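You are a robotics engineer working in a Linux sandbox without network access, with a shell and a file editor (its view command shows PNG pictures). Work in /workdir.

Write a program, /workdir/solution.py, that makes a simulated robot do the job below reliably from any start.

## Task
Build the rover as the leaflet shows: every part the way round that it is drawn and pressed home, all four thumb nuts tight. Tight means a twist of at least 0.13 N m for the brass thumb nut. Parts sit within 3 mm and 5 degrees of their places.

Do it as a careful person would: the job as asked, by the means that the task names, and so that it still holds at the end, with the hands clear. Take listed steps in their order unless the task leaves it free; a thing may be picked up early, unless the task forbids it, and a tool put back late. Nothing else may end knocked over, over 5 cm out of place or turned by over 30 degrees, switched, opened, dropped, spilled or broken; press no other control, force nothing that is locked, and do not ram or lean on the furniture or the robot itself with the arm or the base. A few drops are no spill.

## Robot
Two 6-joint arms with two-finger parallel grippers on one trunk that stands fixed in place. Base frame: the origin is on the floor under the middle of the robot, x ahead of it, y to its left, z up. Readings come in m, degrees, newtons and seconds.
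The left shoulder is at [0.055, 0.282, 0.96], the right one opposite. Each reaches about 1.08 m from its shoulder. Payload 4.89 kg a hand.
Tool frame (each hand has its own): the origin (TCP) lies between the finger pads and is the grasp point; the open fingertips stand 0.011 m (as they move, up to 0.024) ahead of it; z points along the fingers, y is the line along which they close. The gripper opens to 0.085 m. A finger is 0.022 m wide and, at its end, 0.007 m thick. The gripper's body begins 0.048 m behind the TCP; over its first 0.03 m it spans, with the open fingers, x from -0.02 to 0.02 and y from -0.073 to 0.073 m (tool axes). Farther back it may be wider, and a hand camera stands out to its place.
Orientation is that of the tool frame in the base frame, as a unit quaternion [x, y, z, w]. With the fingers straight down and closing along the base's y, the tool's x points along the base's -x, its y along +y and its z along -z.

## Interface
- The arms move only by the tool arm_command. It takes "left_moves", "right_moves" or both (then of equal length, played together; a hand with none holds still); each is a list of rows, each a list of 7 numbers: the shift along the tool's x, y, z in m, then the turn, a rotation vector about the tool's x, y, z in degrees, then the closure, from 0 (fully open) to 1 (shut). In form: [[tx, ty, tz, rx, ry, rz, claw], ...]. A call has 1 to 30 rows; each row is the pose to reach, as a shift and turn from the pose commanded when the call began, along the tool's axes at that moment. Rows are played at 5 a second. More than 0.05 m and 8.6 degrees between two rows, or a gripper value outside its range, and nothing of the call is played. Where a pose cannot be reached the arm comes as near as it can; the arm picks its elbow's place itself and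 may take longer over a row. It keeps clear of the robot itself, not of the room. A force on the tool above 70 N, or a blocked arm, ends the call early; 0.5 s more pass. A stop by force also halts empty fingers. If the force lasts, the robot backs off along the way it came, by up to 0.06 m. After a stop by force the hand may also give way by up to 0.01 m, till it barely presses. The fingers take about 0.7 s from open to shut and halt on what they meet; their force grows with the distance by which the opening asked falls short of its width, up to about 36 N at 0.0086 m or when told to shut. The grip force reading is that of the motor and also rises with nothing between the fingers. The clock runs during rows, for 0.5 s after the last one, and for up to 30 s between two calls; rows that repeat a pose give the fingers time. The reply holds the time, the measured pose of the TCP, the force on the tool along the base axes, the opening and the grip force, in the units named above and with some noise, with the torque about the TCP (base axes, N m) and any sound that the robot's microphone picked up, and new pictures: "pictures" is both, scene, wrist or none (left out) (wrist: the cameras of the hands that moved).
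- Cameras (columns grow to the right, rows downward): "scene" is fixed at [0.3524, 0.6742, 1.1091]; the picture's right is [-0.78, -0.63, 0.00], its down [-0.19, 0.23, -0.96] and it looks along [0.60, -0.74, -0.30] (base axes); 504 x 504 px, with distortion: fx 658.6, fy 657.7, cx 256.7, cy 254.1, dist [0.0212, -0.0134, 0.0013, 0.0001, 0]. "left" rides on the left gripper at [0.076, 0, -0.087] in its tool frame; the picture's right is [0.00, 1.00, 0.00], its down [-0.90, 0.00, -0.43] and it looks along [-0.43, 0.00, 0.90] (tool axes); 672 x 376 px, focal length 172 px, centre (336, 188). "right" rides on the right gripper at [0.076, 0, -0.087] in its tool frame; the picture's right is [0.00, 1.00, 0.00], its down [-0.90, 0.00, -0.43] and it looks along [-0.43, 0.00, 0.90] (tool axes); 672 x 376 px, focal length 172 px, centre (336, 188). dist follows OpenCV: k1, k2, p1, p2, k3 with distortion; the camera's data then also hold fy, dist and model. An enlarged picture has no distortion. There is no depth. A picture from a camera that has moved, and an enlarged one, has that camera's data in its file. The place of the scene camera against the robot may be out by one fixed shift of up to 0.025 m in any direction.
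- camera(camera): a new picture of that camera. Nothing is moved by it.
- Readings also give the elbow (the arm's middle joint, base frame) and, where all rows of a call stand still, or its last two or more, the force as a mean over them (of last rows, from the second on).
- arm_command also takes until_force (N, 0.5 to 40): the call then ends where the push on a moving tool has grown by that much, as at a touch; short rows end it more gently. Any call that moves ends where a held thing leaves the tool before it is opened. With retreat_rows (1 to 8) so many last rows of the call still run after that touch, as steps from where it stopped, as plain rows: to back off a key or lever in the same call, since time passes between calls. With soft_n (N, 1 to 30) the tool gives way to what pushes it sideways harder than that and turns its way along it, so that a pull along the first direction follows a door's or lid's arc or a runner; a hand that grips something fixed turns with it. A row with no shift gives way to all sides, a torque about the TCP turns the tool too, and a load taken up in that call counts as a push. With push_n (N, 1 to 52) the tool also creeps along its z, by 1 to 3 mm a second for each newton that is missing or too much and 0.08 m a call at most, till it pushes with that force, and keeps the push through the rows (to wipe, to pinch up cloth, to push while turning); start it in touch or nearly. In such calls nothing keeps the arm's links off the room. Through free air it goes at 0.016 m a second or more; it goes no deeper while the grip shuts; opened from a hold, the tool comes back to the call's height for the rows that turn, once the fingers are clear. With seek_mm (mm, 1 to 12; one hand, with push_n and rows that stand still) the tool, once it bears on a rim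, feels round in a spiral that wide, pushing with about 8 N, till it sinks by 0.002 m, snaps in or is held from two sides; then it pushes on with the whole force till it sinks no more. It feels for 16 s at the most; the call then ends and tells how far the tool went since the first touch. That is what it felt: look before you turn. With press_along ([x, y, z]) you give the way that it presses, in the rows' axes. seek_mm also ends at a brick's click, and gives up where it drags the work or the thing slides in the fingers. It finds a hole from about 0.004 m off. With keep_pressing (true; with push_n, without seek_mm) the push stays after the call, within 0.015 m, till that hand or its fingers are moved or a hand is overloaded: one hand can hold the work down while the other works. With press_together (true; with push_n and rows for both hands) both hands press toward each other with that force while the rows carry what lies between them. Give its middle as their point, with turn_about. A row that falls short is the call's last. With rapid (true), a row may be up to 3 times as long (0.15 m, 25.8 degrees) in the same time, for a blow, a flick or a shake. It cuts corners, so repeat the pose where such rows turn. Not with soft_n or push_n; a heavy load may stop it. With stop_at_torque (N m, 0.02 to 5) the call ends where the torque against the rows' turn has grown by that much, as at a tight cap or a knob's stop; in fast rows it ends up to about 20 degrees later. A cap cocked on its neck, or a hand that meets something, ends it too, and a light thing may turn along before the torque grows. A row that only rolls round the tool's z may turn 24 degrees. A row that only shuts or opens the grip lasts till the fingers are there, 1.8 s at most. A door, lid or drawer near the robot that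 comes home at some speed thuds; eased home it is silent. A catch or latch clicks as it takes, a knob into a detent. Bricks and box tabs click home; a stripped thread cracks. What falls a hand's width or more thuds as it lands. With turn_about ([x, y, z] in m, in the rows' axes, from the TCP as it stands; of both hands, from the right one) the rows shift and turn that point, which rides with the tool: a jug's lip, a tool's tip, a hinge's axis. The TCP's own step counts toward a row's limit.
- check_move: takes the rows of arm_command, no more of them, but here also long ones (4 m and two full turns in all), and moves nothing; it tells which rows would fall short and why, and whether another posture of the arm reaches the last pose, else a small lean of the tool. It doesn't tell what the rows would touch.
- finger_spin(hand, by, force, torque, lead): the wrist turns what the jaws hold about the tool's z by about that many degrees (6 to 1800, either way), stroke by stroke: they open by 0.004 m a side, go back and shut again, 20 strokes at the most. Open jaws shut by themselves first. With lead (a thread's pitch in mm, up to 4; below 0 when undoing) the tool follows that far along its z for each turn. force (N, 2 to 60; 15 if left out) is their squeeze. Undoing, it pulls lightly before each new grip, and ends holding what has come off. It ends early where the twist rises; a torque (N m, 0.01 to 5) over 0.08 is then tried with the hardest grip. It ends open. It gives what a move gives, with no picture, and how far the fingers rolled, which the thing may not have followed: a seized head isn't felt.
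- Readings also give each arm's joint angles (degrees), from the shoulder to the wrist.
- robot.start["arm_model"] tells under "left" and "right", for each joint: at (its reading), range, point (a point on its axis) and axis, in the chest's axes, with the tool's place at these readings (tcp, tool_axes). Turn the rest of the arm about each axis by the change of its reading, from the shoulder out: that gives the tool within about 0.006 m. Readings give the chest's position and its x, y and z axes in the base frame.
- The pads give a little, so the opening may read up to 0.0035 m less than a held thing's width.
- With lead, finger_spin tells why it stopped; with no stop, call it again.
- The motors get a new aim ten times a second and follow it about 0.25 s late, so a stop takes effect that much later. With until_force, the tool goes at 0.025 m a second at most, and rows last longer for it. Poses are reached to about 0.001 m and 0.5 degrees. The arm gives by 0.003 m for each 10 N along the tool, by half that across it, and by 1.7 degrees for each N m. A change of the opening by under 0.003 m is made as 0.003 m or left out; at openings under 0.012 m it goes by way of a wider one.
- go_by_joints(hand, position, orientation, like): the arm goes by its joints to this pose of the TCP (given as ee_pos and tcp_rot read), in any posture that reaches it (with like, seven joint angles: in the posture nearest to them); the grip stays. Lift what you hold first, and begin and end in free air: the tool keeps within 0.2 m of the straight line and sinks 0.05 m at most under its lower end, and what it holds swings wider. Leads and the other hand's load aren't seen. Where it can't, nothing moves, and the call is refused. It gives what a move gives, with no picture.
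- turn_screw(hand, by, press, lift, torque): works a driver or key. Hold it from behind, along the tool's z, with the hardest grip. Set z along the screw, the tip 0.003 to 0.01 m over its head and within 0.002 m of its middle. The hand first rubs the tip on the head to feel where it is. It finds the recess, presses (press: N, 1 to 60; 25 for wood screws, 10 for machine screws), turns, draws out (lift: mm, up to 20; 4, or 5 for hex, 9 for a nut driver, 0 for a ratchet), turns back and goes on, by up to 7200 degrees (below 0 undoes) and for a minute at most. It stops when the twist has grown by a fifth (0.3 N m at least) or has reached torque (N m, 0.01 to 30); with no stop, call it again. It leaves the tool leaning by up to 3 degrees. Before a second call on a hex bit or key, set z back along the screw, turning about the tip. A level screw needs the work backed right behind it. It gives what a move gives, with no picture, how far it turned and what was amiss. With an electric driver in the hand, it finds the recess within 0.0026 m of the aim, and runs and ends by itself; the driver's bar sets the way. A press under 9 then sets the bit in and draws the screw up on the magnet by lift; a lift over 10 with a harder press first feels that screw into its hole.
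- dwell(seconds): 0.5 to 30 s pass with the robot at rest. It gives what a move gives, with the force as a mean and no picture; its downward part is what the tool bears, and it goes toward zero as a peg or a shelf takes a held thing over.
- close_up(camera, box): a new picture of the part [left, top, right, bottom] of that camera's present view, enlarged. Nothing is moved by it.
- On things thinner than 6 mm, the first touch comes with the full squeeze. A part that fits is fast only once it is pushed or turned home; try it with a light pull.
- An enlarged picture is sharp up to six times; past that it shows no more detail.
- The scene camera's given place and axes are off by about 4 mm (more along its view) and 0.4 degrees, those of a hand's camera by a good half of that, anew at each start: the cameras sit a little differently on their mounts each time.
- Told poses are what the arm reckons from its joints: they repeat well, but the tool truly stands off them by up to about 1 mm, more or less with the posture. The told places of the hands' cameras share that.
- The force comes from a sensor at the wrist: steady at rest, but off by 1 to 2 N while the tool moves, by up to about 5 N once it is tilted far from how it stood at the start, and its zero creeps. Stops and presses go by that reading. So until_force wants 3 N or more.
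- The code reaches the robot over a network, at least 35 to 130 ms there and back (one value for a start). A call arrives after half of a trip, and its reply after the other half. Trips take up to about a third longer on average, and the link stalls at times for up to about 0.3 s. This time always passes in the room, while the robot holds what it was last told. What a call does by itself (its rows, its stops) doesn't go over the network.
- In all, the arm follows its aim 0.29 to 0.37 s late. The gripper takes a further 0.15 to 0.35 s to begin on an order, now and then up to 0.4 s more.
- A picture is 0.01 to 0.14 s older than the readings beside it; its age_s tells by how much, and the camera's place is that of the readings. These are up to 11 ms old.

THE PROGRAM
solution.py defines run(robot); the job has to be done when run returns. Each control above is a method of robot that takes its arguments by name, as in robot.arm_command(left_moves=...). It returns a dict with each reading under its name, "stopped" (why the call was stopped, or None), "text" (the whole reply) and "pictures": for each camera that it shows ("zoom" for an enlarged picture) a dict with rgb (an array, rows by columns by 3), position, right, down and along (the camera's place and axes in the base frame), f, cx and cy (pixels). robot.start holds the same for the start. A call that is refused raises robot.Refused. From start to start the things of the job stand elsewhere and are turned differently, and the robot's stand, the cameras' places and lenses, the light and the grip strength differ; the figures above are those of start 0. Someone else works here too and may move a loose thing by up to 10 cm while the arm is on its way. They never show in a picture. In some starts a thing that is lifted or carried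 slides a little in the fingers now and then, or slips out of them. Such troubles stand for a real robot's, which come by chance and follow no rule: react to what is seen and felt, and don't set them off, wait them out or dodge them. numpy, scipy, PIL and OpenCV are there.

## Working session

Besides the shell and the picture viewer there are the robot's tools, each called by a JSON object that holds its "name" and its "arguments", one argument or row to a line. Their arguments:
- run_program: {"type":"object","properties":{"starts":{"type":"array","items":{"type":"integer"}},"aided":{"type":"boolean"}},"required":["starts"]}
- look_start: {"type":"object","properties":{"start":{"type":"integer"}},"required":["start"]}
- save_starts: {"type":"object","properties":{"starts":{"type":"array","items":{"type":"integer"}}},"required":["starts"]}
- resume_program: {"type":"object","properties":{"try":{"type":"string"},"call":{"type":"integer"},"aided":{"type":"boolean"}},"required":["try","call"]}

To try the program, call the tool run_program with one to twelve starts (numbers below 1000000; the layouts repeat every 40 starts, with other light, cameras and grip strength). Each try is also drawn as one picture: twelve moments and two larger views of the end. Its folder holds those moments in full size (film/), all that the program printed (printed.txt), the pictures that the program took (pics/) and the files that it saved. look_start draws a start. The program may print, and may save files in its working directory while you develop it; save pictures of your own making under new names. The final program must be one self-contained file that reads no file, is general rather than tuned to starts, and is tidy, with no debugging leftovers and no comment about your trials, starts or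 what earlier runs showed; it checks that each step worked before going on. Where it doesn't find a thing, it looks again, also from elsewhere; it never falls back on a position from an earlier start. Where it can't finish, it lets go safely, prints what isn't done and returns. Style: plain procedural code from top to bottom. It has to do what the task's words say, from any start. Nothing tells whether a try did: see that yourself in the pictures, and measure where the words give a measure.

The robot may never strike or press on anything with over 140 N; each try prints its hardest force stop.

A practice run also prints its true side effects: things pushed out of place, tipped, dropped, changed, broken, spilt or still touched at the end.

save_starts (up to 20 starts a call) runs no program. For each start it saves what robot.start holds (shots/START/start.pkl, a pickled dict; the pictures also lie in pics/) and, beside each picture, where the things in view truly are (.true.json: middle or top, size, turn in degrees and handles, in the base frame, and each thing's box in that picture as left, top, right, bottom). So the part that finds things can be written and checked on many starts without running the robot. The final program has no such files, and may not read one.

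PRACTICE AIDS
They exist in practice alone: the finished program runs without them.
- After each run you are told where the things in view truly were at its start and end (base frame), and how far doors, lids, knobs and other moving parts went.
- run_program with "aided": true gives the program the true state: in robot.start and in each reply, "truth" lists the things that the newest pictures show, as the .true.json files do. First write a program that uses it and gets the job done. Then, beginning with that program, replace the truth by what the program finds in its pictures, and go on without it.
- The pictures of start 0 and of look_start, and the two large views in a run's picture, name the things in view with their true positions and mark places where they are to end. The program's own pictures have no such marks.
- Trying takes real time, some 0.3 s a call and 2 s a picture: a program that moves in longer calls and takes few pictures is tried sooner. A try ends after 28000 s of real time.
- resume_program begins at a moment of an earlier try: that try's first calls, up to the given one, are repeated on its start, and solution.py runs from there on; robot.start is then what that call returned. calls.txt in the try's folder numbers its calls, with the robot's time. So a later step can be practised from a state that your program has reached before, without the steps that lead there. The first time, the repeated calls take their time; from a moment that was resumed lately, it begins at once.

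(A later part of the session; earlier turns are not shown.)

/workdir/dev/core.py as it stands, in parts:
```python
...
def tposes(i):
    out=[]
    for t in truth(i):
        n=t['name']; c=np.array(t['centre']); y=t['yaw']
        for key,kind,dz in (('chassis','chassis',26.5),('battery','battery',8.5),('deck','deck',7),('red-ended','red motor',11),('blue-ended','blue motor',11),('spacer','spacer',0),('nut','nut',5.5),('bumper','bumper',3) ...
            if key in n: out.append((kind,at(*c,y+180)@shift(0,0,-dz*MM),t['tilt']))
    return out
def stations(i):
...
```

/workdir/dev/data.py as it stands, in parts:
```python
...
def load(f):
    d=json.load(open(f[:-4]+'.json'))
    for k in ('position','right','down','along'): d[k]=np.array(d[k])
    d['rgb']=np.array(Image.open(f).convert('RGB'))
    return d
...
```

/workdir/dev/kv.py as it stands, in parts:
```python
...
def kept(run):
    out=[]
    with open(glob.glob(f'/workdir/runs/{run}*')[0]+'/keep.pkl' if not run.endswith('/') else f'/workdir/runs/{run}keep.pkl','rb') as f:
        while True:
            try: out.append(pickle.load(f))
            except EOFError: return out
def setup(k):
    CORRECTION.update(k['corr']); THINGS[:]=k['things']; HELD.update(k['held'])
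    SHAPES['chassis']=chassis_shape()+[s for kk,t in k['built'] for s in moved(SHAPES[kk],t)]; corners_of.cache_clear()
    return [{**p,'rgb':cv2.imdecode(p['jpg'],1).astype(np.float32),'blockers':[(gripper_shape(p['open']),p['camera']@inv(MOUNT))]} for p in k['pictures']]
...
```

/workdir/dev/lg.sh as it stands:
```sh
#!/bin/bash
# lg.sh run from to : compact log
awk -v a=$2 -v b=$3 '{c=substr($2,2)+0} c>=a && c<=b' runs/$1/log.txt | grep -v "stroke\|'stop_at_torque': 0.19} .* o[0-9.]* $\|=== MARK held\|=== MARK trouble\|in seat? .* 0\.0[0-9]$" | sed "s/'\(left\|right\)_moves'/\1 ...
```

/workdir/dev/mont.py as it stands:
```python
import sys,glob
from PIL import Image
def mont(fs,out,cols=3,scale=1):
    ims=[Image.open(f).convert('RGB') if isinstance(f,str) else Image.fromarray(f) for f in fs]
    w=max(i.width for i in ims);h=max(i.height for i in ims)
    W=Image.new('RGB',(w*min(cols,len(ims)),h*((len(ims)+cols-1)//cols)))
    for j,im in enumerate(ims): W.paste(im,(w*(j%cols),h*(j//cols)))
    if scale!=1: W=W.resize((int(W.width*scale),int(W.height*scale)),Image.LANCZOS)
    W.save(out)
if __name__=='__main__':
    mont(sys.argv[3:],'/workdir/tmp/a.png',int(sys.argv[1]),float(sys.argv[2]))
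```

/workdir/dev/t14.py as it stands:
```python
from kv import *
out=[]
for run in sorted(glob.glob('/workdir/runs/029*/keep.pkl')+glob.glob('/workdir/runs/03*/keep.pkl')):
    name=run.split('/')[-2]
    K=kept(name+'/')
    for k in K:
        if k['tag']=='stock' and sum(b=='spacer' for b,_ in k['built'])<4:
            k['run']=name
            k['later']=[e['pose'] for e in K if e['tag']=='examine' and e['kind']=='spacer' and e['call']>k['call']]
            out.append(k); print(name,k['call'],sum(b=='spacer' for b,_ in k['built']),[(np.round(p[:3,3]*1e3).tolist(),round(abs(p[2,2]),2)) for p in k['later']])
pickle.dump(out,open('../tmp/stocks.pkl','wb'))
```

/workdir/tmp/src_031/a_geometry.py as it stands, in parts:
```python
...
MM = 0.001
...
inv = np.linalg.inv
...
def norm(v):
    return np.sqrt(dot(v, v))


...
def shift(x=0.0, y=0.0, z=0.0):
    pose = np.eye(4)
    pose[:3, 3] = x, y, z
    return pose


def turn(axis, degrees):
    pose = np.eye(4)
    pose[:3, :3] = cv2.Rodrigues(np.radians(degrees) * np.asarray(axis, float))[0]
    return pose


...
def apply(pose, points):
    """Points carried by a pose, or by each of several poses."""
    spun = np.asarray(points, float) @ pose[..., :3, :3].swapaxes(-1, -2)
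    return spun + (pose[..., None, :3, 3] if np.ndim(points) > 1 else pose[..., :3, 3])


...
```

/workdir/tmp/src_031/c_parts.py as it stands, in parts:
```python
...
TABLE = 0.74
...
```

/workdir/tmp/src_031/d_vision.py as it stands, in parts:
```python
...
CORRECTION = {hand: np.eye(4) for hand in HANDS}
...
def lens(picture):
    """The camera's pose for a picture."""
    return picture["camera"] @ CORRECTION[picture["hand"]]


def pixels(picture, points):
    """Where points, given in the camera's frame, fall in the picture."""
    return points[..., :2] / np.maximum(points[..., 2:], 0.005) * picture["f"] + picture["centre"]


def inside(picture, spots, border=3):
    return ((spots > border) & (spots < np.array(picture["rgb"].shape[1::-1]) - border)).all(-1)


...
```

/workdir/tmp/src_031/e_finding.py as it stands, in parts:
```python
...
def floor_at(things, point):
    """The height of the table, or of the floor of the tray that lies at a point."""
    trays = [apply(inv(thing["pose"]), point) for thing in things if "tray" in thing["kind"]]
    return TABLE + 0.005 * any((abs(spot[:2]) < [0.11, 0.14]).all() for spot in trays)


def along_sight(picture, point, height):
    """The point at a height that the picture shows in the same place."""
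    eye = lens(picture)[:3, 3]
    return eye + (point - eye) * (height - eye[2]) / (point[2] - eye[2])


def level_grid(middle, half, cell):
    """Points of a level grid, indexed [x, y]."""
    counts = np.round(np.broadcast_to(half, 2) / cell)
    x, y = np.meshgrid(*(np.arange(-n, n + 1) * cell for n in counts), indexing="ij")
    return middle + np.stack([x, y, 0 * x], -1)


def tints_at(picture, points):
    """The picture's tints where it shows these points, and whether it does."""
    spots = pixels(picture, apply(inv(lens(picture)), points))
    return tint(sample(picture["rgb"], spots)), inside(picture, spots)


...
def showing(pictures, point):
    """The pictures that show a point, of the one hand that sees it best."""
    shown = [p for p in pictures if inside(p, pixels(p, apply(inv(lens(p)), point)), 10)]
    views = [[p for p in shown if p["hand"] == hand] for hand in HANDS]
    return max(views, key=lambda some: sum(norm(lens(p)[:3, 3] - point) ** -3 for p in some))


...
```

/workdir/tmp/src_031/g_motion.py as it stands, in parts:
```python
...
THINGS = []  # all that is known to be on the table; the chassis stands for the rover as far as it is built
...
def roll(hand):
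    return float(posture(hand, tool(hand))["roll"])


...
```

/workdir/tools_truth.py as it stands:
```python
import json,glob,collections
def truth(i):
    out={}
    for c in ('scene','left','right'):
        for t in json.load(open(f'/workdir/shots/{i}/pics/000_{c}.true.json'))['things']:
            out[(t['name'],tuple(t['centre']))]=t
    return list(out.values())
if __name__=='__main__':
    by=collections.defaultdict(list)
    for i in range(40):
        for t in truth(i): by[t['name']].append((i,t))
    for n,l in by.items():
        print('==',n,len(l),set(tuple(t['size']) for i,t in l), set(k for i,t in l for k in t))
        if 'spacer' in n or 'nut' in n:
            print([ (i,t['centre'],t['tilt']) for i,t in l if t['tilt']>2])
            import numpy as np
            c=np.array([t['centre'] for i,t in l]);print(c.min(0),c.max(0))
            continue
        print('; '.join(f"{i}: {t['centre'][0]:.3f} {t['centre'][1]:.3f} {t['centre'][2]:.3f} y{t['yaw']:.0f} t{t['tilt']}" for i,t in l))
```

```bash
cd /workdir; cat src/c_parts.py; cat dev/wrap.py dev/build.py
```

```text
# ---------------------------------------------------------------- the kit
# Each part is described as it sits in the rover: y forward, z up.

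TABLE = 0.74
POSTS = [(-37, -76), (37, -76), (-37, 42), (37, 42)]


def chassis_shape():
    solids = [plate("black", 107.7, 175.7, (14, 17), 10), block("steel", 24, (-49, -43), (17, 17.3))]
    solids += frame("black", (0, -26), (27.2, 49.2), 2.4, (17, 23))
    solids += frame("black", (0, 76), (40.5, 8.5), 2.4, (17, 24))
    for x, colour in ((41, "red"), (-41, "blue")):
        solids += frame("black", (x, -26), (19.5, 66.5), 2.4, (17, 23))
        solids.append(block(colour, (x - 8.5, x + 8.5), (-57, -39), (17, 17.3)))
    for post in POSTS:
        solids.append(rod("black", [(17, 4.8), (44, 4.8)], at=post, facets=10))
        solids.append(rod("steel", [(44, 4.9), (52.3, 4.9), (53, 3.4)], at=post, facets=10))
    return solids


def battery_shape():
    def section(y, inset):
        rim = [(12 - inset, 8.5 - inset), (13 - inset, 7.5 - inset)]
        return [[a * x, y, 8.5 + b * z] for x, z in rim for a in (-1, 1) for b in (-1, 1)]

    return [
        hull("orange", section(-12.6, 0) + section(23, 0) + section(24, 1)),
        hull("black", section(-12.6, 0) + section(-20, 0) + section(-21, 1)),
        rod("steel", [(-24, 7.8), (-21, 7.8)], 1, (6.2, 8.5), 8),
        rod("steel", [(-24, 5.2), (-21, 5.2)], 1, (-6.2, 8.5), 8),
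    ]


def motor_shape(colour, side):
    return [
        block("yellow", 19, (-9, 33), (0, 22.5), 1),
        block("yellow", 19, (-33, -9), (0, 3), 0.5),
        rod("steel", [(-24, 18.6), (-9, 18.6)], 1, (0, 12)),
        rod(colour, [(-33, 16), (-31.5, 18.6), (-24, 18.6)], 1, (0, 12)),
        rod("black", [(side * 9.5, 5.6), (side * 9.55, 5.6)], 0, (20, 11), 12),
    ]


def wheel_shape():
    """About the z axis, the axle pointing down."""
    return [
        rod("black", [(-10, 52.3), (-7.8, 56), (7.8, 56), (10, 52.3)], facets=32),
        rod("yellow", [(-10.1, 42), (10.1, 42)], facets=24),
        rod("yellow", [(-15, 9.2), (-10.1, 9.2)], facets=12),
        rod("steel", [(-26, 3.4), (-25.2, 5), (-15, 5)], facets=12),
    ]


def deck_shape():
    solids = [block("teal", 96, 160, (0, 3))]
    solids += [rod("", [(-0.05, 6), (3.05, 6)], at=(x, y + 8), facets=12) for x, y in POSTS]
    solids += frame("black", (0, -6), (12.6, 40.6), 3, (3, 14)) + frame("black", (0, 70), (14.6, 8.6), 2.2, (3, 11))
    return solids + [rod("black", [(3, 14.6), (10, 14.6)], at=(0, -64)), rod("", [(9, 8.4), (10.05, 8.4)], at=(0, -64))]


def board_shape():
    return [
        plate("red", 42.2, 58, (0, 1.6), 1.5),
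        block("black", 12, 40, (-10, 0)),
        block("steel", 12, (-30, -16), (1.6, 11.6), 0.3),
        block("black", 12.5, (0, 12), (1.6, 2.5)),
        block("black", (18.2, 20.6), (-20, 26), (1.6, 10.2)),
        block("black", (-20.6, -18.2), (-20, 26), (1.6, 10.2)),
    ]


def sensor_shape():
    solids = [block("black", 14, 8, (-7, 0), 0.4), block("black", 20.4, 13, (0, 3.8), 0.3)]
    solids.append(block("blue", 44.8, (-5.3, -3.9), (3.8, 24)))
    for x in (-13, 13):
        solids += [rod("steel", [(-3.9, 16), (8.2, 16)], 1, (x, 14)), rod("black", [(8, 12), (8.25, 12)], 1, (x, 14))]
    return solids


def tray_shape(colour):
    return [block(colour, 213, 273, (0, 5))] + frame(colour, (0, 0), (213, 273), 3.7, (0, 10))


def white_tray_shape():
    pegs = [rod("black", [(5, 4), (15, 4)], at=(x, -11), facets=8) for x in (-80, -30, 20, 70)]
    return tray_shape("white") + pegs + [block("black", (x - 3, x + 3), (34, 126), (5, 17)) for x in (-45, 45)]


def tan_tray_shape():
    solids = tray_shape("tan") + [rod("black", [(5, 14.6), (12, 14.6)], at=(30, 105))]
    solids += frame("black", (-50, 105), (14.6, 8.6), 2.2, (5, 13)) + frame("black", (-45, 5), (40.8, 8.8), 2.5, (5, 12))
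    return solids + frame("black", (68, -50), (12.8, 40.8), 2.8, (5, 16.5))


SHAPES = {
    "chassis": chassis_shape(),
    "bumper": [block("red", 84, 15, (0, 12), 1.3), block("red", 40, 8, (-6, 0), 0.3)],
    "battery": battery_shape(),
    "red motor": motor_shape("red", 1),
    "blue motor": motor_shape("blue", -1),
    "wheel": wheel_shape(),
    "spacer": [rod("white", [(-14, 12.9), (14, 12.9)]), rod("black", [(-14.05, 5.7), (14.05, 5.7)], facets=12)],
    "deck": deck_shape(),
    "nut": [
        rod("brass", [(3, 19.7), (11, 19.7)]),
        rod("brass", [(0, 13), (3, 13)]),
        rod("", [(-0.05, 6.5), (11.05, 5.4)], facets=12),
    ],
    "board": board_shape(),
    "lamp": [
        rod("black", [(-6.2, 6.4), (-5.5, 7.8), (0, 7.8)], facets=12),
        rod("black", [(0, 17.8), (5, 17.8)]),
        rod("amber", [(5, 17), (16, 16.6), (20.6, 12.1)]),
    ],
    "sensor": sensor_shape(),
    "white tray": white_tray_shape(),
    "tan tray": tan_tray_shape(),
    "leaflet": [hull("white", [[x, y, z] for x, z in ((0, 0), (160, 300), (170, 0)) for y in (-209, 209)])],
}


# ---------------------------------------------------------------- the gripper


def fingertip(opening):
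    """How far the fingertips stand ahead of the TCP at an opening (both in mm)."""
    return np.sqrt(57.5**2 - (opening / 2 - 5.7) ** 2) - 33.6


def closure(opening):
    """The claw value that gives an opening in mm."""
    return float(np.interp(opening, [0, 13.2, 25.2, 43.2, 60, 85.2], [1, 0.85, 0.7, 0.5, 0.3, 0]))


@functools.cache
def gripper_shape(opening):
    """The two pads first, then the links, the body and the camera, in the tool's frame."""
    a, t = opening / 2, fingertip(opening)
    knee = np.array([0.62 * a + 9.7, 0.62 * t - 57])
    links = [
        (7.5, [(a + 7, t - 6), (a + 11.5, t - 7), (a + 13.5, t - 13), (a + 13.5, t - 50), (a + 7, t - 50)]),
        (13.5, [(a + 1.5, t - 42), (a + 8, t - 38), (a + 28, t - 44), (a + 32, t - 51), (a + 26, t - 58), (a + 3, t - 52)]),
        (13.5, [(a + 2, t - 46), (a + 14, t - 46), (19, -78), (8, -78)]),
        (17.8, [knee + [-6.5, 3], knee + [6.5, 3], (7, -84), (20, -84)]),
        (11, [(a + 20, t - 52), (a + 32, t - 50), (0.4 * a + 59, t - 96), (0.4 * a + 52, t - 103), (28, -92), (28, -76)]),
    ]
    pad = [(7.5, t), (10, t - 1), (11, t - 3.5), (11, t - 37.5)]
    solids = [hull("black", [[b * x, s * y, z] for x, z in pad for b in (-1, 1) for y in (a, a + 7.3)]) for s in (-1, 1)]
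    solids += [hull("black", [[b * x, s * y, z] for y, z in side for b in (-1, 1)]) for x, side in links for s in (-1, 1)]
    return solids + [
        hull("black", [[b * 17, s * y, z] for y, z in ((18, -48), (40, -76), (38, -100)) for b in (-1, 1) for s in (-1, 1)]),
        rod("black", [(-96, 66), (-101, 76), (-190, 78)], facets=12),
        block("black", (-54, -30), 33, (-119, -81)),
        hull("black", [[x, y, z] for x, z in ((36, -115), (36, -127), (75, -100), (75, -111)) for y in (-7, 7)]),
        hull("black", [[x, y, z] for x, z in ((65, -92), (86, -81), (99, -104), (77, -116)) for y in (-16, 16)]),
    ]


# ================= development only
import time, pickle, base64, traceback, warnings
warnings.filterwarnings('ignore',message='Gimbal')
np.set_printoptions(suppress=True,precision=2,linewidth=200)
DEV={'calls':CALLS0,'pics':[],'keep':[],'log':open('log.txt','w'),'t0':time.time()}
def ps(T): return '%s %s'%(np.round(T[:3,3]*1e3,1),np.round(Rotation.from_matrix(T[:3,:3]).as_euler('ZXY',degrees=True),1))
def hand_change(g,pose,load):
    a=inv(g)@pose; return placed(a@inv(load['expected']),(a-load['expected'])[:3,3])
def note(*a):
    print('%4.0f c%d'%(NOW.get('t',0),DEV['calls']),*a,file=DEV['log'],flush=True)
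def keep(tag,kind,pictures,pose,**kw):
    small=[{**{k:v for k,v in p.items() if k not in('rgb','blockers')},'jpg':cv2.imencode('.png',np.clip(p['rgb'],0,255).astype(np.uint8))[1],'open':round(opening(p['hand']))} for p in pictures]
    with open('keep.pkl','ab') as f: pickle.dump(dict(tag=tag,kind=kind,pictures=small,pose=pose,call=DEV['calls'],built=list(BUILT),things=[dict(t) for t in THINGS],held={h:dict(v) if v else None for h,v in HELD.items()},corr=dict(CORRECTION),**kw),f)
def mark(name,**kw):
    if RESYNC:
        for h in HANDS:
            if norm((tool(h)-PARKING[h])[:3,3])>0.03 and name!='trouble': ask('go_by_joints',hand=h,position=list(NOW[h+'_ee_pos']),orientation=list(NOW[h+'_tcp_rot']),like=list(NOW[h+'_joint angles']))
    state=dict(things=THINGS,built=BUILT,claw=CLAW,held=HELD,gains=GAINS,white=WHITE,corr=CORRECTION,extra=kw,bench=BENCH,lost=NOW.get('lost at'))
    pickle.dump(state,open('state_%d.pkl'%DEV['calls'],'wb')); note('=== MARK',name,'cpu %.0f real %.0f'%(time.process_time(),time.time()-DEV['t0']))
class Spy:
    def __init__(s,r): s.r=r; s.start=r.start; s.Refused=r.Refused
    def __getattr__(s,n):
        def call(**k):
            try: o=getattr(s.r,n)(**k)
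            except Exception as e: note('REFUSED',n,e); raise
            DEV['calls']+=1
            if n not in('close_up','check_move','camera'):
                hs=[h for h in HANDS if h+'_moves' in k or k.get('hand')==h]
                extra=[l for l in o['text'].split('\n') if l and not l.startswith(('t:','left_','right_','chest','left joints','right joints'))]
                if n=='go_by_joints': return o
                if extra or o['stopped'] or n!='arm_command' or len(k)>len(hs)+1+('rapid' in k)+('turn_about' in k):
                    print('%4.0f c%d   >'%(o['t'],DEV['calls']),n[:6].replace('arm_co',''),{a:(len(b) if 'moves' in a else np.round(b,2).tolist() if a=='press_along' else b) for a,b in k.items() if a not in('pictures','turn_about','press_along')},*['F%s T%s o%.1f'%(o[h+'_wrist_force'],o[h+'_torque'],o[h+'_opening']*1e3) for h in hs],re.sub(r'; the commanded pose[^|]*| \((left|right) hand\)|: the (force on the tool changed by as much as was|torque grew by the amount) asked','',' | '.join(extra)),file=DEV['log'],flush=True)
            return o
        return call
real_run=run
real_persist=persist
def persist(step,*a):
    if step is get_bearings and THINGS or step is place_chassis and (BUILT or rover().get('placed')): return
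    real_persist(step,*a)
    if step is place_chassis: rover()['placed']=True
    mark(a[0].split()[0] if a else step.__name__)
def run(robot):
    extra={}
    if STATE:
        s=pickle.loads(base64.b64decode(STATE)); THINGS[:]=s['things']; CLAW.update(s['claw']); HELD.update(s['held']); GAINS.update(s['gains']); WHITE.update(s.get('white',{})); CORRECTION.update(s['corr']); extra=s['extra']; BENCH.update(s['bench'])
        if s['lost'] is not None: NOW['lost at']=s['lost']
        for k,t in s['built']: add_to_rover(k,t)
    try:
        if 'experiment' in globals():
            NOW.update(robot.start,robot=Spy(robot),leaflet=ground_of(of_kind('leaflet'))); experiment(**extra)
        else: real_run(Spy(robot))
    except Exception:
        note(traceback.format_exc()); print(traceback.format_exc()[-300:])
    note('END cpu %.0f real %.0f'%(time.process_time(),time.time()-DEV['t0']))
"""build.py final | dev [state.pkl [experiment.py]]"""
import sys,glob,base64,re
src=''.join(open(f).read() for f in sorted(glob.glob('/workdir/src/*.py')))
if sys.argv[1]=='final':
    src=''.join(l for l in src.splitlines(True) if not l.rstrip().endswith('#D'))
else:
    st=sys.argv[2] if len(sys.argv)>2 and sys.argv[2]!='-' else None
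    src+='\nSTATE=%r\nCALLS0=%d\n'%(base64.b64encode(open(st,'rb').read()).decode() if st else '',int(re.search(r'state_(\d+)',st).group(1)) if st else 0)
    src+='RESYNC=%r\n'%(sys.argv[1]=='sync')+open('/workdir/dev/wrap.py').read()
    if len(sys.argv)>3: src+='\n'+open(sys.argv[3]).read()
compile(src,'solution.py','exec')
open('/workdir/solution.py','w').write(src)
```

```bash
cd /workdir/dev; cat > t20.py <<'E'
from kv import *
K=kept('032_start120/')
k=[k for k in K if k['tag']=='stock' and k['call']==467][0]
P=setup(k)
pt=np.array([.851,.215,.751])
ims=[]
for p in P:
    s=pixels(p,apply(inv(lens(p)),pt))
    if inside(p,s,10):
        print(p['hand'],s,p['rgb'].shape,p['f'])
        u,v=s.astype(int); im=np.clip(p['rgb'],0,255).astype(np.uint8)
        im=cv2.copyMakeBorder(im,200,200,200,200,0)[v:v+400,u:u+400]
        ims.append(im)
for kk in K:
    if kk['tag']=='search' and kk['call']<445:
        for p in setup(kk): ims.append(cv2.resize(np.clip(p['rgb'],0,255).astype(np.uint8),None,fx=400/672,fy=400/672))
mont(ims,'/workdir/tmp/a.png',4,1.0)
E
python t20.py
```

```text
left [615.1  400.84] (752, 1344, 3) 600.7
left [625.58 674.78] (752, 1344, 3) 600.7
```

View /workdir/tmp/a.png

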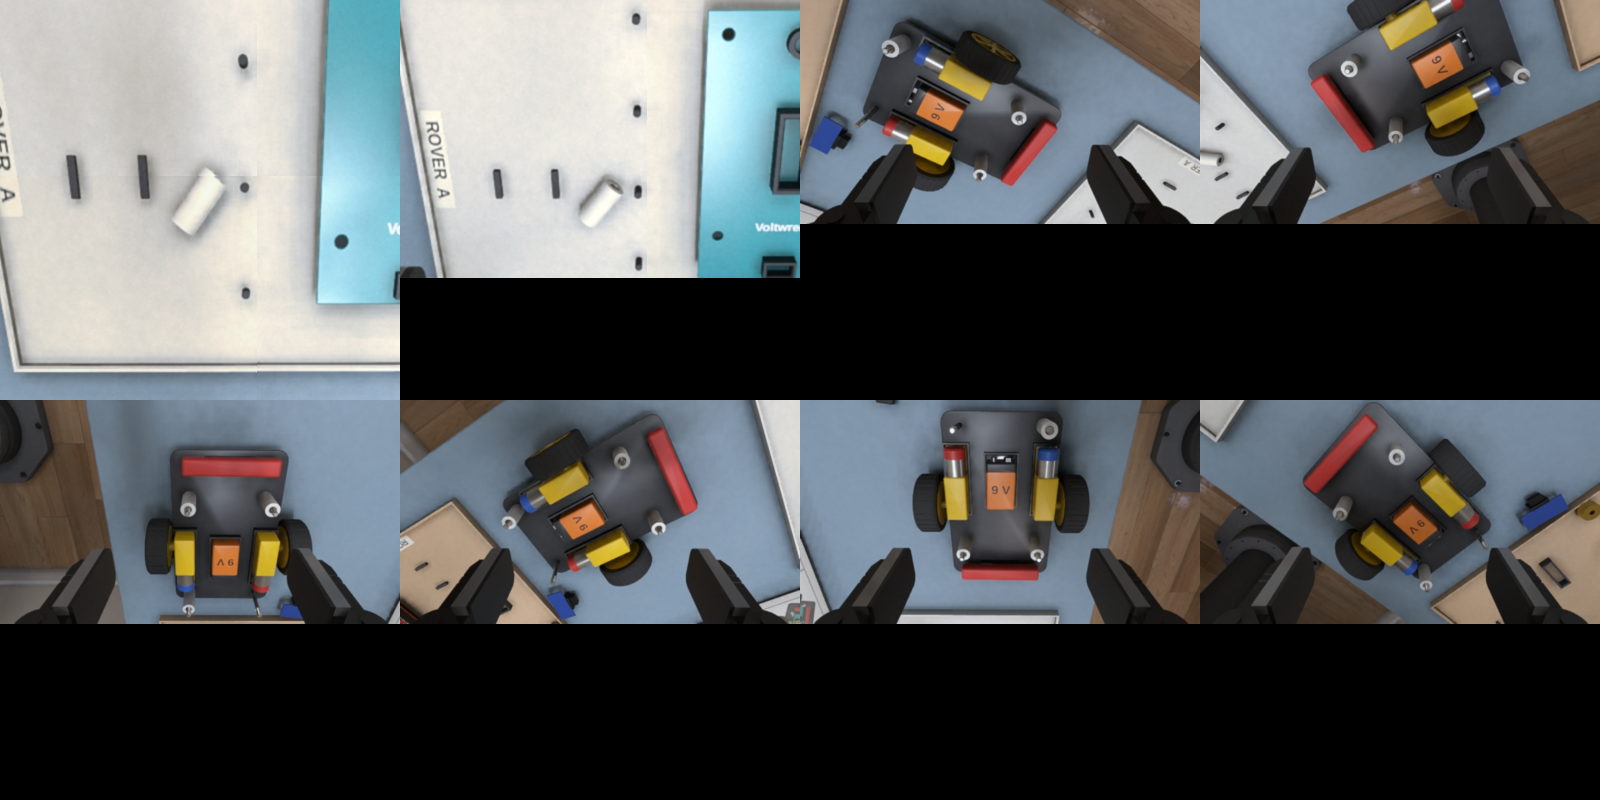

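```bash
cd /workdir; dev/lg.sh 032_start120 352 362 260; dev/lg.sh 032_start120 84 150 220; cat dev/f1.py; cat dev/t15.py
```

```text
 594 c352 examine spacer [842.1 327. 761.3] [11.8 -0.3 0.2] -> [841.9 328.2 757.8] [ 6.4 0. -0. ] [0.48 0.48 0.47]
 594 c352 plan left 2.9 47 tilts [15, 15] [ 0. -3.6 -21.4] [-90. 0. -15.]
 605 c354 pick spacer left width 12.9 26.9 last look [0.5 0.2 0.1] [-0. 0. 0.] 0.48
 608 c355 > {left: 8, uf: 6} F[0.2, 0.2, 0.6] T[-0.02, 0.04, 0.02] o27.6 
 609 c356 gripped [-0. -0.2 0.4] [ 0.1 -0.3 0.1] 13.5
 613 c358 > {left: 15, rapid: True} F[-0.1, -0.1, 1.8] T[0.03, 0.02, 0.0] o0.0 stopped in row 10: the held thing left the tool
 615 c359 > dwell {seconds: 1} 
 615 c359 TROUBLE the spacer slipped in the fingers
 147 c84 rover [819.4 -38.1 739.9] [-0.1 -0.1 0. ] 0.67
 151 c86 hold battery [-0.5 -0. -0. ] [-0. 0. -0.5] 0.59 slid [-0.6 -0. 0.1] [-0. 0. -0.6] 0.60
 151 c87 rover [819.5 -38.3 740.2] [-0.2 -0. -0.1] 0.65
 151 c87 lined up [ 0.25 0.1 10.93]
 154 c88 > {left: 5, uf: 12} F[-0.1, 0.2, 0.8] T[0.02, 0.01, 0.0] o26.1 
 154 c88 went in [ 0.23 -0.13 -0.37] [-0.1, 0.2, 0.8]
 157 c89 > {left: 8, push_n: 35} F[-8.1, 4.3, 34.8] T[0.31, 0.2, -0.01] o26.1 
 157 c89 pressed at [ 0.7 -26. 46.6] [ 89.9 -0.2 -179.7]
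 158 c90 > {left: 4, push_n: 2} F[-1.0, 0.1, 2.8] T[0.09, -0.1, 0.0] o26.1 
 158 c90 pressed [ 0.78 -0.09 -0.87] [-1.0, 0.1, 2.8]
 162 c92 easiest left 0.9166666666666666 2.2871903055872007
 164 c94 rover [820.1 -38.2 740.2] [-0.1 0.1 -0. ] 0.64
 167 c95 > {left: 7, uf: 8} F[0.1, 0.0, 0.6] T[-0.03, 0.03, 0.02] o0.0 
 170 c96 > {left: 10, push_n: 42} F[-10.0, 5.7, 41.3] T[0.16, 0.33, 0.01] o0.0 
 170 c96 pushed [-0.3 -0.5 -0.1] [-0.1 -0.1 -0.6] [-10.7 6.1 41. ] [ 0.6 -0.3 -0.5]
 170 c96 pushed [-0.3 -0.5 -0.1] [-0.1 -0.1 -0.6] [-10.7 6.1 41. ] [ 0.6 -0.3 -0.5]
 170 c96 pushed [-0.3 -0.5 -0.1] [-0.1 -0.1 -0.6] [-10.7 6.1 41. ] [ 0.6 -0.3 -0.5]
 171 c98 rover [820.1 -38.6 739.8] [-0.2 0. -0. ] 0.63
 171 c99 seated [-0. -1.1 4.9] [-0.2 3.7 -0. ] 0.64 []
 171 c99 TROUBLE the battery is not home
 181 c126 rover in stock [819.7 -36.6 740. ] [-0.3 0. -0. ] [0.45 0.46]
 181 c126 stock tan 42 lea 33 whi 29 cha 100 dec 48 whe 64 whe 43 red 50 boa 28 bum 51 sen 42 lam 46 nut 49 nut 33 nut 40 nut 37 spa 52 spa 43 spa 45 blu 62 bat 40 | doubtful spa 32 spa 32 spa 31 spa 31 spa 28
 197 c131 examine spacer [948.8 143.3 761. ] [-5.2 0.4 0.2] -> [950. 143. 758.5] [ 1.2 0. -0. ] [0.5 0.5 0.5]
 210 c136 in seat? battery [ 0.1 -0.5 0.7] [-0.3 -0.4 1.4] 0.61
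 210 c136 easiest right 0.9166666666666666 1.4930131145840928
 212 c138 rover [820. -37.8 739.8] [-0.3 -0.1 -0.1] 0.63
 215 c139 > {right: 7, uf: 8} F[0.1, 0.1, -0.5] T[0.0, 0.02, 0.01] o0.0 
 218 c140 > {right: 10, push_n: 42} F[-10.4, -2.8, 43.2] T[-0.14, 0.26, 0.02] o0.0 
 218 c140 pushed [ 0.5 0.1 -0.4] [-0.2 0.1 -0.6] [-10.7 -3.3 43.8] [0.3 0.2 0.4]
 218 c140 pushed [ 0.5 0.1 -0.4] [-0.2 0.1 -0.6] [-10.7 -3.3 43.8] [0.3 0.2 0.4]
 218 c140 pushed [ 0.5 0.1 -0.4] [-0.2 0.1 -0.6] [-10.7 -3.3 43.8] [0.3 0.2 0.4]
 219 c142 rover [820.1 -37.8 739.6] [-0.5 -0.1 -0. ] 0.64
 219 c143 seated [0.3 0.1 1.2] [-0.1 0. 0.3] 0.74 []
 219 c143 === MARK battery cpu 89 real 398
 224 c147 examine bumper [ 863. -195.3 754.2] [-171. 84.8 -174. ] -> [ 863.5 -197.2 751.5] [15. 90. 0.] [0.63 0.61]
 224 c147 plan right 26.5 None tilts [30, 60] [-5.2 21. 3. ] [-150. -90. 0.]
 230 c149 pick bumper right width 18 32 last look [-0.4 0.2 0.1] [-0. 0. 0.] 0.68
 232 c150 > {right: 8, uf: 6} F[-0.7, 0.5, -0.1] T[-0.02, -0.1, -0.01] o32.4 
from core import *
import core
def process(i):
    for h in HANDS: CORRECTION[h]=np.eye(4)
    P=stations(i); tp=tposes(i); t0=time.time()
    area=(np.array([.78,0,.75]),np.array([.3,.5])); W=[]
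    W+=discover('tan tray',P[:2],area,W,1); lf=find_leaflet(W[0]['pose'],P[:2])
    for kind in LEVEL[1:3]: W+=discover(kind,P[:2],area,W+[lf],1)
    s='%d: '%i+' '.join('%.2f'%t['score'] for t in W)
    if len(W)<3: print(s,'FAILED'); return
    mid=(W[0]['pose']+W[1]['pose'])[:3,3]/2
    CORRECTION.update(pickle.load(open(f'/workdir/tmp/w{i}.pkl','rb'))['corr'])
    for t in W: t['pose']=fit(SHAPES[t['kind']],t['pose'],showing(P[2:],apply(t['pose'],middle_of(t['kind']))),(8,5,3,1.5),FLAT)
    W.append(lf)
    s+=' leaf %.2f %s %.0f'%(lf['score'],np.round((lf['pose'][:2,3]-mid[:2])*1e3),heading(lf['pose'][:,0]))
    area=(mid+[0,0,.015],np.array([.22,.48]))
    for kind in list(LOOKS)[3:]:
        c=discover(kind,P[2:],area,W,COUNT[kind]+1); W+=c[:COUNT[kind]]
        s+=' |'+kind[:3]+' '+' '.join('%.0f'%(100*t['score']) for t in c[:COUNT[kind]])+(' (%.0f)'%(100*c[-1]['score']) if len(c)>COUNT[kind] else '')
    for k,T,tilt in tp:
        c=[t for t in W if t['kind']==k]; d=[norm(apply(t['pose'],middle_of(k))[:2]-T[:2,3]) for t in c]
        if not c or min(d)>.005: s+='\n    MISS %s %s %s'%(k,np.round(T[:2,3]*1e3),np.round(min(d)*1e3) if c else ''); continue
        t=c[int(np.argmin(d))]; tl=angle(t['pose'][:3,2],Z)
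        if k=='spacer': tl=min(tl,180-tl)
        if abs(tl-tilt)>9 or (k not in ROUND and tilt<20 and angle(t['pose'][:3,1],T[:3,1])>12): s+='\n    TILT %s %.0f true %.0f %s'%(k,tl,tilt,ps(t['pose']))
    print(s,'%.0fs'%(time.time()-t0),flush=True)
    pickle.dump(dict(things=W,corr=dict(CORRECTION)),open(f'/workdir/tmp/v{i}.pkl','wb'))
if __name__=='__main__':
    for i in sys.argv[1:]: process(int(i))
from kv import *
import core
K=pickle.load(open('../tmp/stocks.pkl','rb'))
TRUE={'030_start65':{42:[(706,357,758),(982,436,754),(720,203,746),(763,232,762)],214:[(706,357,758),(982,436,754),(720,203,746),(763,232,762)]}}
for c in (380,423,466,509,544): TRUE['030_start65'][c]=[(763,232,762)]
TRUE['030_start65'][584]=[(782,220,746)]
ims=[]
SURE['spacer']=0.15
for k in K[int(sys.argv[1])::int(sys.argv[2])]:
    P=setup(k); true=np.array(TRUE[k['run']][k['call']])*1e-3 if k['run'] in TRUE else np.array([p[:3,3] for p in k['later']])
    mid=np.mean([t['pose'][:3,3] for t in THINGS if 'tray' in t['kind']],0); area=mid+0.015*Z,np.array([.22,.48])
    known=[t for t in THINGS if t['kind'] in LEVEL]+[t for t in k['earlier'] if t['kind']!='spacer']
    t0=time.time(); F=discover('spacer',P,area,known,len(true)+2)
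    s=''
    for f in F:
        d=norm(true-f['pose'][:3,3]).min(); s+=' %s%.2f'%('' if d<0.008 else 'X(%.0f,%.0f,%.0f u%.1f)'%(*f['pose'][:3,3]*1e3,abs(f['pose'][2,2])),f['score'])
    miss=[p for p in true if not any(norm(p-f['pose'][:3,3])<0.008 for f in F)]
    print(k['run'],k['call'],len(true),s,'MISS' if miss else '',np.round(np.array(miss)*1e3),'%.0fs'%(time.time()-t0),flush=True)
    for m in miss:
        for p in showing(P,m):
            c=pixels(p,apply(inv(lens(p)),m)); im=cv2.getRectSubPix(np.clip(p['rgb'],0,255).astype(np.uint8),(90,90),tuple(map(float,c)))
            im=cv2.resize(im,(225,225),interpolation=cv2.INTER_CUBIC); cv2.putText(im,'%s c%d'%(k['run'][9:],k['call']),(2,12),0,0.45,(255,0,255),1); ims.append(im)
if ims: mont(ims,'/workdir/tmp/a%s.png'%sys.argv[1],6,1.0)
```

```bash
cd /workdir/dev; python t14.py | cut -c1-200; cat > t21.py <<'E'
from core import *
for i in range(40):
    l=[(np.round(T[:3,3]*1e3).tolist(),round(t)) for k,T,t in tposes(i) if k=='spacer' and t>10]
    if l: print(i,l)
E
python t21.py
```

```text
029_start40 42 0 [([871.0, 236.0, 759.0], np.float64(1.0)), ([804.0, 277.0, 759.0], np.float64(1.0)), ([842.0, 328.0, 759.0], np.float64(1.0)), ([949.0, 143.0, 759.0], np.float64(1.0))]
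029_start47 42 0 [([859.0, 312.0, 759.0], np.float64(1.0)), ([1033.0, 188.0, 754.0], np.float64(1.0)), ([736.0, 228.0, 754.0], np.float64(1.0)), ([1033.0, 226.0, 754.0], np.float64(1.0))]
029_start47 137 0 [([859.0, 312.0, 759.0], np.float64(1.0)), ([1033.0, 188.0, 754.0], np.float64(1.0)), ([736.0, 228.0, 754.0], np.float64(1.0)), ([1033.0, 226.0, 754.0], np.float64(1.0))]
029_start52 42 0 [([739.0, 168.0, 754.0], np.float64(1.0)), ([823.0, 206.0, 759.0], np.float64(1.0)), ([839.0, 169.0, 754.0], np.float64(1.0)), ([687.0, 395.0, 754.0], np.float64(1.0))]
029_start55 42 0 [([831.0, 171.0, 753.0], np.float64(1.0)), ([883.0, 252.0, 759.0], np.float64(1.0)), ([791.0, 379.0, 758.0], np.float64(1.0)), ([951.0, 411.0, 753.0], np.float64(1.0))]
029_start55 79 0 [([831.0, 171.0, 753.0], np.float64(1.0)), ([883.0, 252.0, 759.0], np.float64(1.0)), ([791.0, 379.0, 758.0], np.float64(1.0)), ([951.0, 411.0, 753.0], np.float64(1.0))]
030_start65 42 0 [([706.0, 357.0, 758.0], np.float64(1.0)), ([982.0, 436.0, 754.0], np.float64(1.0)), ([720.0, 203.0, 746.0], np.float64(0.01)), ([705.0, -164.0, 753.0], np.float64(0.06)), ([763.0, 23
030_start65 214 0 [([706.0, 357.0, 758.0], np.float64(1.0)), ([982.0, 436.0, 754.0], np.float64(1.0)), ([720.0, 203.0, 746.0], np.float64(0.01)), ([705.0, -164.0, 753.0], np.float64(0.06)), ([763.0, 2
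030_start65 380 3 [([705.0, -164.0, 753.0], np.float64(0.06)), ([763.0, 232.0, 762.0], np.float64(0.97)), ([782.0, 220.0, 746.0], np.float64(0.0)), ([705.0, 186.0, 746.0], np.float64(0.0)), ([706.0, 1
030_start65 423 3 [([705.0, -164.0, 753.0], np.float64(0.06)), ([763.0, 232.0, 762.0], np.float64(0.97)), ([782.0, 220.0, 746.0], np.float64(0.0)), ([705.0, 186.0, 746.0], np.float64(0.0)), ([706.0, 1
030_start65 466 3 [([705.0, -164.0, 753.0], np.float64(0.06)), ([763.0, 232.0, 762.0], np.float64(0.97)), ([782.0, 220.0, 746.0], np.float64(0.0)), ([705.0, 186.0, 746.0], np.float64(0.0)), ([706.0, 1
030_start65 509 3 [([705.0, -164.0, 753.0], np.float64(0.06)), ([763.0, 232.0, 762.0], np.float64(0.97)), ([782.0, 220.0, 746.0], np.float64(0.0)), ([705.0, 186.0, 746.0], np.float64(0.0)), ([706.0, 1
030_start65 544 3 [([763.0, 232.0, 762.0], np.float64(0.97)), ([782.0, 220.0, 746.0], np.float64(0.0)), ([705.0, 186.0, 746.0], np.float64(0.0)), ([706.0, 186.0, 746.0], np.float64(0.0)), ([704.0, -33
030_start65 584 3 [([782.0, 220.0, 746.0], np.float64(0.0)), ([705.0, 186.0, 746.0], np.float64(0.0)), ([706.0, 186.0, 746.0], np.float64(0.0)), ([704.0, -333.0, 746.0], np.float64(0.01))]
030_start67 42 0 [([726.0, 359.0, 758.0], np.float64(1.0)), ([842.0, 324.0, 758.0], np.float64(1.0)), ([816.0, 309.0, 759.0], np.float64(1.0)), ([740.0, 222.0, 754.0], np.float64(1.0))]
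030_start67 216 0 [([726.0, 359.0, 758.0], np.float64(1.0)), ([842.0, 324.0, 758.0], np.float64(1.0)), ([816.0, 309.0, 759.0], np.float64(1.0)), ([740.0, 222.0, 754.0], np.float64(1.0))]
030_start67 324 2 [([816.0, 309.0, 759.0], np.float64(1.0)), ([740.0, 222.0, 754.0], np.float64(1.0))]
030_start71 42 0 [([696.0, 393.0, 759.0], np.float64(1.0)), ([668.0, 393.0, 759.0], np.float64(1.0)), ([784.0, 193.0, 759.0], np.float64(1.0)), ([772.0, 275.0, 759.0], np.float64(1.0))]
030_start71 135 0 [([696.0, 393.0, 759.0], np.float64(1.0)), ([668.0, 393.0, 759.0], np.float64(1.0)), ([784.0, 193.0, 759.0], np.float64(1.0)), ([772.0, 275.0, 759.0], np.float64(1.0))]
030_start73 42 0 [([799.0, 256.0, 759.0], np.float64(1.0)), ([858.0, 233.0, 759.0], np.float64(1.0)), ([888.0, 288.0, 759.0], np.float64(1.0)), ([980.0, 121.0, 754.0], np.float64(1.0))]
030_start73 322 3 [([980.0, 121.0, 754.0], np.float64(1.0))]
031_start105 42 0 [([720.0, 203.0, 746.0], np.float64(0.01)), ([766.0, 234.0, 760.0], np.float64(0.99)), ([721.0, 202.0, 746.0], np.float64(0.01))]
031_start105 89 0 [([766.0, 234.0, 760.0], np.float64(0.99)), ([721.0, 202.0, 746.0], np.float64(0.01))]
031_start105 165 0 []
031_start107 42 0 []
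031_start107 92 0 []
031_start107 135 0 []
031_start147 42 0 [([816.0, 310.0, 759.0], np.float64(1.0))]
031_start80 42 0 [([841.0, 328.0, 758.0], np.float64(1.0)), ([804.0, 277.0, 759.0], np.float64(1.0)), ([870.0, 236.0, 759.0], np.float64(1.0))]
032_start120 44 0 [([950.0, 143.0, 759.0], np.float64(1.0)), ([871.0, 236.0, 759.0], np.float64(1.0)), ([805.0, 277.0, 758.0], np.float64(1.0)), ([842.0, 329.0, 758.0], np.float64(1.0)), ([950.0, 143.
032_start120 126 0 [([950.0, 143.0, 759.0], np.float64(1.0)), ([871.0, 236.0, 759.0], np.float64(1.0)), ([805.0, 277.0, 758.0], np.float64(1.0)), ([842.0, 329.0, 758.0], np.float64(1.0)), ([950.0, 143
032_start120 386 2 [([950.0, 143.0, 759.0], np.float64(1.0)), ([1016.0, 202.0, 751.0], np.float64(0.08)), ([752.0, 251.0, 750.0], np.float64(0.0)), ([752.0, 332.0, 751.0], np.float64(0.05)), ([950.0, 
032_start120 467 3 [([964.0, 339.0, 750.0], np.float64(0.05)), ([751.0, 243.0, 750.0], np.float64(0.07)), ([751.0, 225.0, 752.0], np.float64(0.03)), ([1012.0, 198.0, 756.0], np.float64(0.01)), ([1014.
032_start120 526 3 [([1014.0, 183.0, 755.0], np.float64(0.0)), ([756.0, -262.0, 753.0], np.float64(0.01)), ([759.0, 210.0, 796.0], np.float64(0.26)), ([760.0, 211.0, 798.0], np.float64(0.38)), ([1011.
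032_start120 576 3 [([1011.0, 311.0, 757.0], np.float64(0.14)), ([1012.0, 311.0, 758.0], np.float64(0.35)), ([1013.0, 280.0, 754.0], np.float64(0.21)), ([1012.0, 318.0, 761.0], np.float64(0.49)), ([10
032_start120 625 3 [([1012.0, 318.0, 761.0], np.float64(0.49)), ([1013.0, 290.0, 755.0], np.float64(0.16)), ([1015.0, 291.0, 752.0], np.float64(0.01)), ([752.0, 335.0, 751.0], np.float64(0.2)), ([1018
032_start120 670 3 [([1015.0, 291.0, 752.0], np.float64(0.01)), ([752.0, 335.0, 751.0], np.float64(0.2)), ([1018.0, 144.0, 747.0], np.float64(0.08)), ([754.0, 246.0, 754.0], np.float64(0.24)), ([752.0
032_start120 738 3 [([960.0, 339.0, 750.0], np.float64(0.11)), ([755.0, -264.0, 747.0], np.float64(0.27)), ([751.0, 246.0, 750.0], np.float64(0.1)), ([751.0, 335.0, 746.0], np.float64(0.18)), ([1015.0
032_start120 797 3 [([1015.0, 198.0, 752.0], np.float64(0.0)), ([752.0, 253.0, 751.0], np.float64(0.01)), ([751.0, 251.0, 752.0], np.float64(0.03)), ([1015.0, 214.0, 754.0], np.float64(0.0)), ([1014.0
032_start120 843 3 [([1015.0, 214.0, 754.0], np.float64(0.0)), ([1014.0, 298.0, 754.0], np.float64(0.2)), ([969.0, 333.0, 797.0], np.float64(0.06)), ([754.0, -297.0, 753.0], np.float64(0.14)), ([755.0
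032_start120 888 3 [([754.0, -297.0, 753.0], np.float64(0.14)), ([755.0, -263.0, 744.0], np.float64(0.2)), ([759.0, 137.0, 753.0], np.float64(0.06)), ([968.0, 340.0, 750.0], np.float64(0.01))]
032_start54 43 0 [([850.0, 410.0, 754.0], np.float64(1.0)), ([864.0, 320.0, 759.0], np.float64(1.0)), ([878.0, 193.0, 759.0], np.float64(1.0)), ([889.0, 222.0, 759.0], np.float64(1.0)), ([850.0, 410.0
032_start70 44 0 [([760.0, -197.0, 749.0], np.float64(0.02)), ([872.0, 352.0, 758.0], np.float64(1.0)), ([853.0, 256.0, 759.0], np.float64(1.0)), ([852.0, 422.0, 759.0], np.float64(1.0)), ([742.0, 336
032_start70 208 0 [([872.0, 352.0, 758.0], np.float64(1.0)), ([853.0, 256.0, 759.0], np.float64(1.0)), ([852.0, 422.0, 759.0], np.float64(1.0)), ([742.0, 336.0, 758.0], np.float64(1.0))]
032_start75 44 0 [([835.0, 169.0, 753.0], np.float64(1.0)), ([743.0, 395.0, 758.0], np.float64(1.0)), ([877.0, 310.0, 758.0], np.float64(1.0)), ([885.0, 240.0, 758.0], np.float64(1.0))]
032_start75 142 0 [([835.0, 169.0, 753.0], np.float64(1.0)), ([743.0, 395.0, 758.0], np.float64(1.0)), ([877.0, 310.0, 758.0], np.float64(1.0)), ([885.0, 240.0, 758.0], np.float64(1.0))]
18 [([856.0, 473.0, 746.0], 90)]
25 [([721.0, 202.0, 746.0], 90)]
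26 [([999.0, 257.0, 746.0], 90)]
32 [([1005.0, 266.0, 746.0], 90)]
```

```bash
cd /workdir/dev; cp -r ../src ../tmp/src_032; cat > t22.py <<'E'
from kv import *
def bars(picture, area, known):
    grid = level_grid([*area[0][:2], TABLE + 0.009], area[1], MM)
    tints, shown = tints_at(picture, grid)
    light = np.ascontiguousarray(tints[..., 2])
    shade = cv2.erode(cv2.GaussianBlur(light, (0, 0), 0.7), np.ones((5, 5)))
    body = np.array([(x, y, 0) for x in (-9, -3, 3, 9) for y in (-2, 2)])
    rim = np.array([(x, y, 0) for x in (-8, 0, 8) for y in (-8, 8)] + [(-15, 0, 0), (15, 0, 0)])
    depths = []
    for yaw in range(0, 180, 10):
        inner, outer = ([np.roll(image, step, (0, 1)) for step in apply(turn(Z, yaw), spots)[:, :2].round().astype(int)] for image, spots in ((light, body), (shade, rim)))
        depths.append((np.min(inner, 0) - np.max(outer, 0)) * shown * (np.min(inner, 0) > 4.9))
    depth, yaws = np.max(depths, 0), 10 * np.argmax(depths, 0)
    peak = (depth == ndimage.maximum_filter(depth, 15)) & (depth > 0.0)
    return [(d, shift(*along_sight(picture, p, floor_at(known, p) + 0.0065)) @ turn(Z, yaw) @ turn(Y, 90)) for d, p, yaw in zip(depth[peak], grid[peak], yaws[peak])]
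K=pickle.load(open('../tmp/stocks.pkl','rb'))
def cases():
    for k in K:
        true=None
        if k['run']=='032_start120' and k['call']>=386: true=(851,215,751)
        if k['run']=='030_start65' and k['call']<300 or k['run']=='031_start105' and k['call']<100: true=(720,203,746)
        if k['run']=='030_start65' and k['call']==584: true=(782,220,746)
        if true:
            P=setup(k); yield k['run']+' %d'%k['call'],P,list(THINGS),np.array(true)*MM
    for i,true in ((18,(856,473,746)),(25,(721,202,746)),(26,(999,257,746)),(32,(1005,266,746))):
        w=pickle.load(open(f'/workdir/tmp/w{i}.pkl','rb')); CORRECTION.update(w['corr'])
        yield str(i),stations(i)[2:],w['things'],np.array(true)*MM
if __name__=='__main__':
  for name,P,T,true in cases():
    mid=np.mean([t['pose'][:3,3] for t in T if 'tray' in t['kind']],0); area=mid+0.015*Z,np.array([.22,.48])
    t0=time.time(); B=[b for p in P for b in bars(p,area,T)]
    B.sort(key=lambda b:-b[0])
    hit=[norm((b[1][:3,3]-true)[:2])<0.008 for b in B]
    print(name,len(B),'hits',['%.2f'%b[0] for b,h in zip(B,hit) if h],'others',['%.2f(%.0f,%.0f)'%(b[0],*b[1][:2,3]*1e3) for b,h in zip(B,hit) if not h][:5],'n>.05:',sum(b[0]>.05 for b in B),'%.1fs'%(time.time()-t0),flush=True)
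E
python t22.py
```

```text
030_start65 42 781 hits ['0.61', '0.54'] others ['0.88(1015,22)', '0.86(1013,18)', '0.83(1012,8)', '0.72(1014,12)', '0.63(1013,11)'] n>.05: 99 3.6s
030_start65 214 838 hits ['0.60', '0.52'] others ['0.88(1014,18)', '0.87(1012,6)', '0.85(1013,15)', '0.82(1015,28)', '0.58(1012,15)'] n>.05: 106 2.9s
030_start65 584 859 hits [] others ['0.84(1014,19)', '0.82(1015,28)', '0.82(1013,9)', '0.59(1013,11)', '0.59(1014,22)'] n>.05: 76 2.6s
031_start105 42 639 hits ['0.62', '0.52'] others ['0.85(1012,18)', '0.83(1012,10)', '0.79(1014,28)', '0.60(1012,11)', '0.55(1013,21)'] n>.05: 98 2.8s
031_start105 89 646 hits ['0.60', '0.52'] others ['0.84(1013,15)', '0.82(1012,7)', '0.75(1013,22)', '0.64(1012,14)', '0.60(1013,24)'] n>.05: 99 2.7s
032_start120 386 763 hits ['0.34', '0.15'] others ['0.94(1054,-171)', '0.76(1055,-172)', '0.58(912,-376)', '0.40(959,-179)', '0.34(1014,166)'] n>.05: 102 2.7s
032_start120 467 784 hits ['0.34', '0.16'] others ['0.88(1054,-185)', '0.68(1055,-180)', '0.60(1056,-162)', '0.59(912,-376)', '0.39(959,-179)'] n>.05: 102 2.5s
032_start120 526 770 hits ['0.34', '0.16'] others ['0.82(1054,-169)', '0.80(1053,-186)', '0.74(1055,-177)', '0.73(1055,-167)', '0.55(913,-376)'] n>.05: 91 2.8s
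032_start120 576 738 hits ['0.20', '0.20', '0.16'] others ['0.59(1055,-184)', '0.51(957,255)', '0.51(958,-178)', '0.49(956,249)', '0.48(912,-380)'] n>.05: 95 2.6s
032_start120 625 864 hits ['0.19', '0.17', '0.16'] others ['0.65(1054,-180)', '0.41(1057,-158)', '0.35(1056,-179)', '0.35(1056,-175)', '0.34(826,-85)'] n>.05: 112 2.8s
032_start120 670 759 hits ['0.33', '0.17'] others ['0.87(1054,-169)', '0.71(1055,-182)', '0.53(911,-377)', '0.41(959,-179)', '0.35(957,-249)'] n>.05: 96 2.7s
032_start120 738 772 hits ['0.29', '0.16'] others ['0.91(1054,-186)', '0.72(1055,-180)', '0.68(1055,-169)', '0.57(912,-376)', '0.39(959,-179)'] n>.05: 102 2.9s
032_start120 797 769 hits ['0.34', '0.16'] others ['0.81(1053,-187)', '0.78(1054,-168)', '0.64(1056,-163)', '0.57(912,-376)', '0.56(1055,-182)'] n>.05: 105 2.7s
032_start120 843 758 hits ['0.22', '0.16', '0.14'] others ['0.55(912,-379)', '0.55(1055,-161)', '0.52(958,255)', '0.48(1055,-169)', '0.45(958,257)'] n>.05: 93 2.8s
032_start120 888 843 hits ['0.24', '0.15', '0.12'] others ['0.52(1055,-182)', '0.45(1057,-159)', '0.35(1056,-163)', '0.33(1101,101)', '0.33(1101,80)'] n>.05: 98 2.7s
18 730 hits ['0.58'] others ['0.86(973,-19)', '0.66(973,-15)', '0.60(973,-2)', '0.46(781,-232)', '0.41(693,427)'] n>.05: 91 2.6s
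25 718 hits ['0.61', '0.51'] others ['0.94(1010,21)', '0.74(1010,10)', '0.71(1011,21)', '0.58(1009,10)', '0.55(1010,20)'] n>.05: 113 2.7s
26 927 hits ['0.37', '0.36', '0.34'] others ['0.89(1028,-98)', '0.87(1028,-112)', '0.68(1027,-107)', '0.40(888,-106)', '0.40(908,272)'] n>.05: 118 3.2s
32 621 hits ['0.72', '0.58'] others ['1.00(1022,-56)', '0.68(1022,-61)', '0.65(1022,-61)', '0.64(1022,-71)', '0.43(861,-279)'] n>.05: 89 3.5s
```

```bash
cd /workdir/dev; cat > t23.py <<'E'
from t22 import *
ims=[]
def crop(p,m,txt):
    c=pixels(p,apply(inv(lens(p)),m)); im=cv2.getRectSubPix(np.clip(p['rgb'],0,255).astype(np.uint8),(100,100),tuple(map(float,c)))
    im=cv2.resize(im,(200,200),interpolation=cv2.INTER_CUBIC); cv2.putText(im,txt,(2,12),0,0.45,(255,0,255),1); ims.append(im)
for name,P,T,true in cases():
    if name not in('030_start65 584','032_start120 576','26'): continue
    mid=np.mean([t['pose'][:3,3] for t in T if 'tray' in t['kind']],0); area=mid+0.015*Z,np.array([.22,.48])
    for p in showing(P,true): crop(p,true,name[-7:]+' true')
    B=sorted([(*b,p) for p in P for b in bars(p,area,T)],key=lambda b:-b[0])
    seen=[]
    for d,pose,p in B:
        if len(seen)<10 and all(norm(pose[:3,3]-s)>.03 for s in seen): seen.append(pose[:3,3]); crop(p,pose[:3,3],'%.2f %.0f %.0f'%(d,*pose[:2,3]*1e3))
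mont(ims,'/workdir/tmp/a.png',8,1.0)
E
python t23.py
```

```text
(no output)
```

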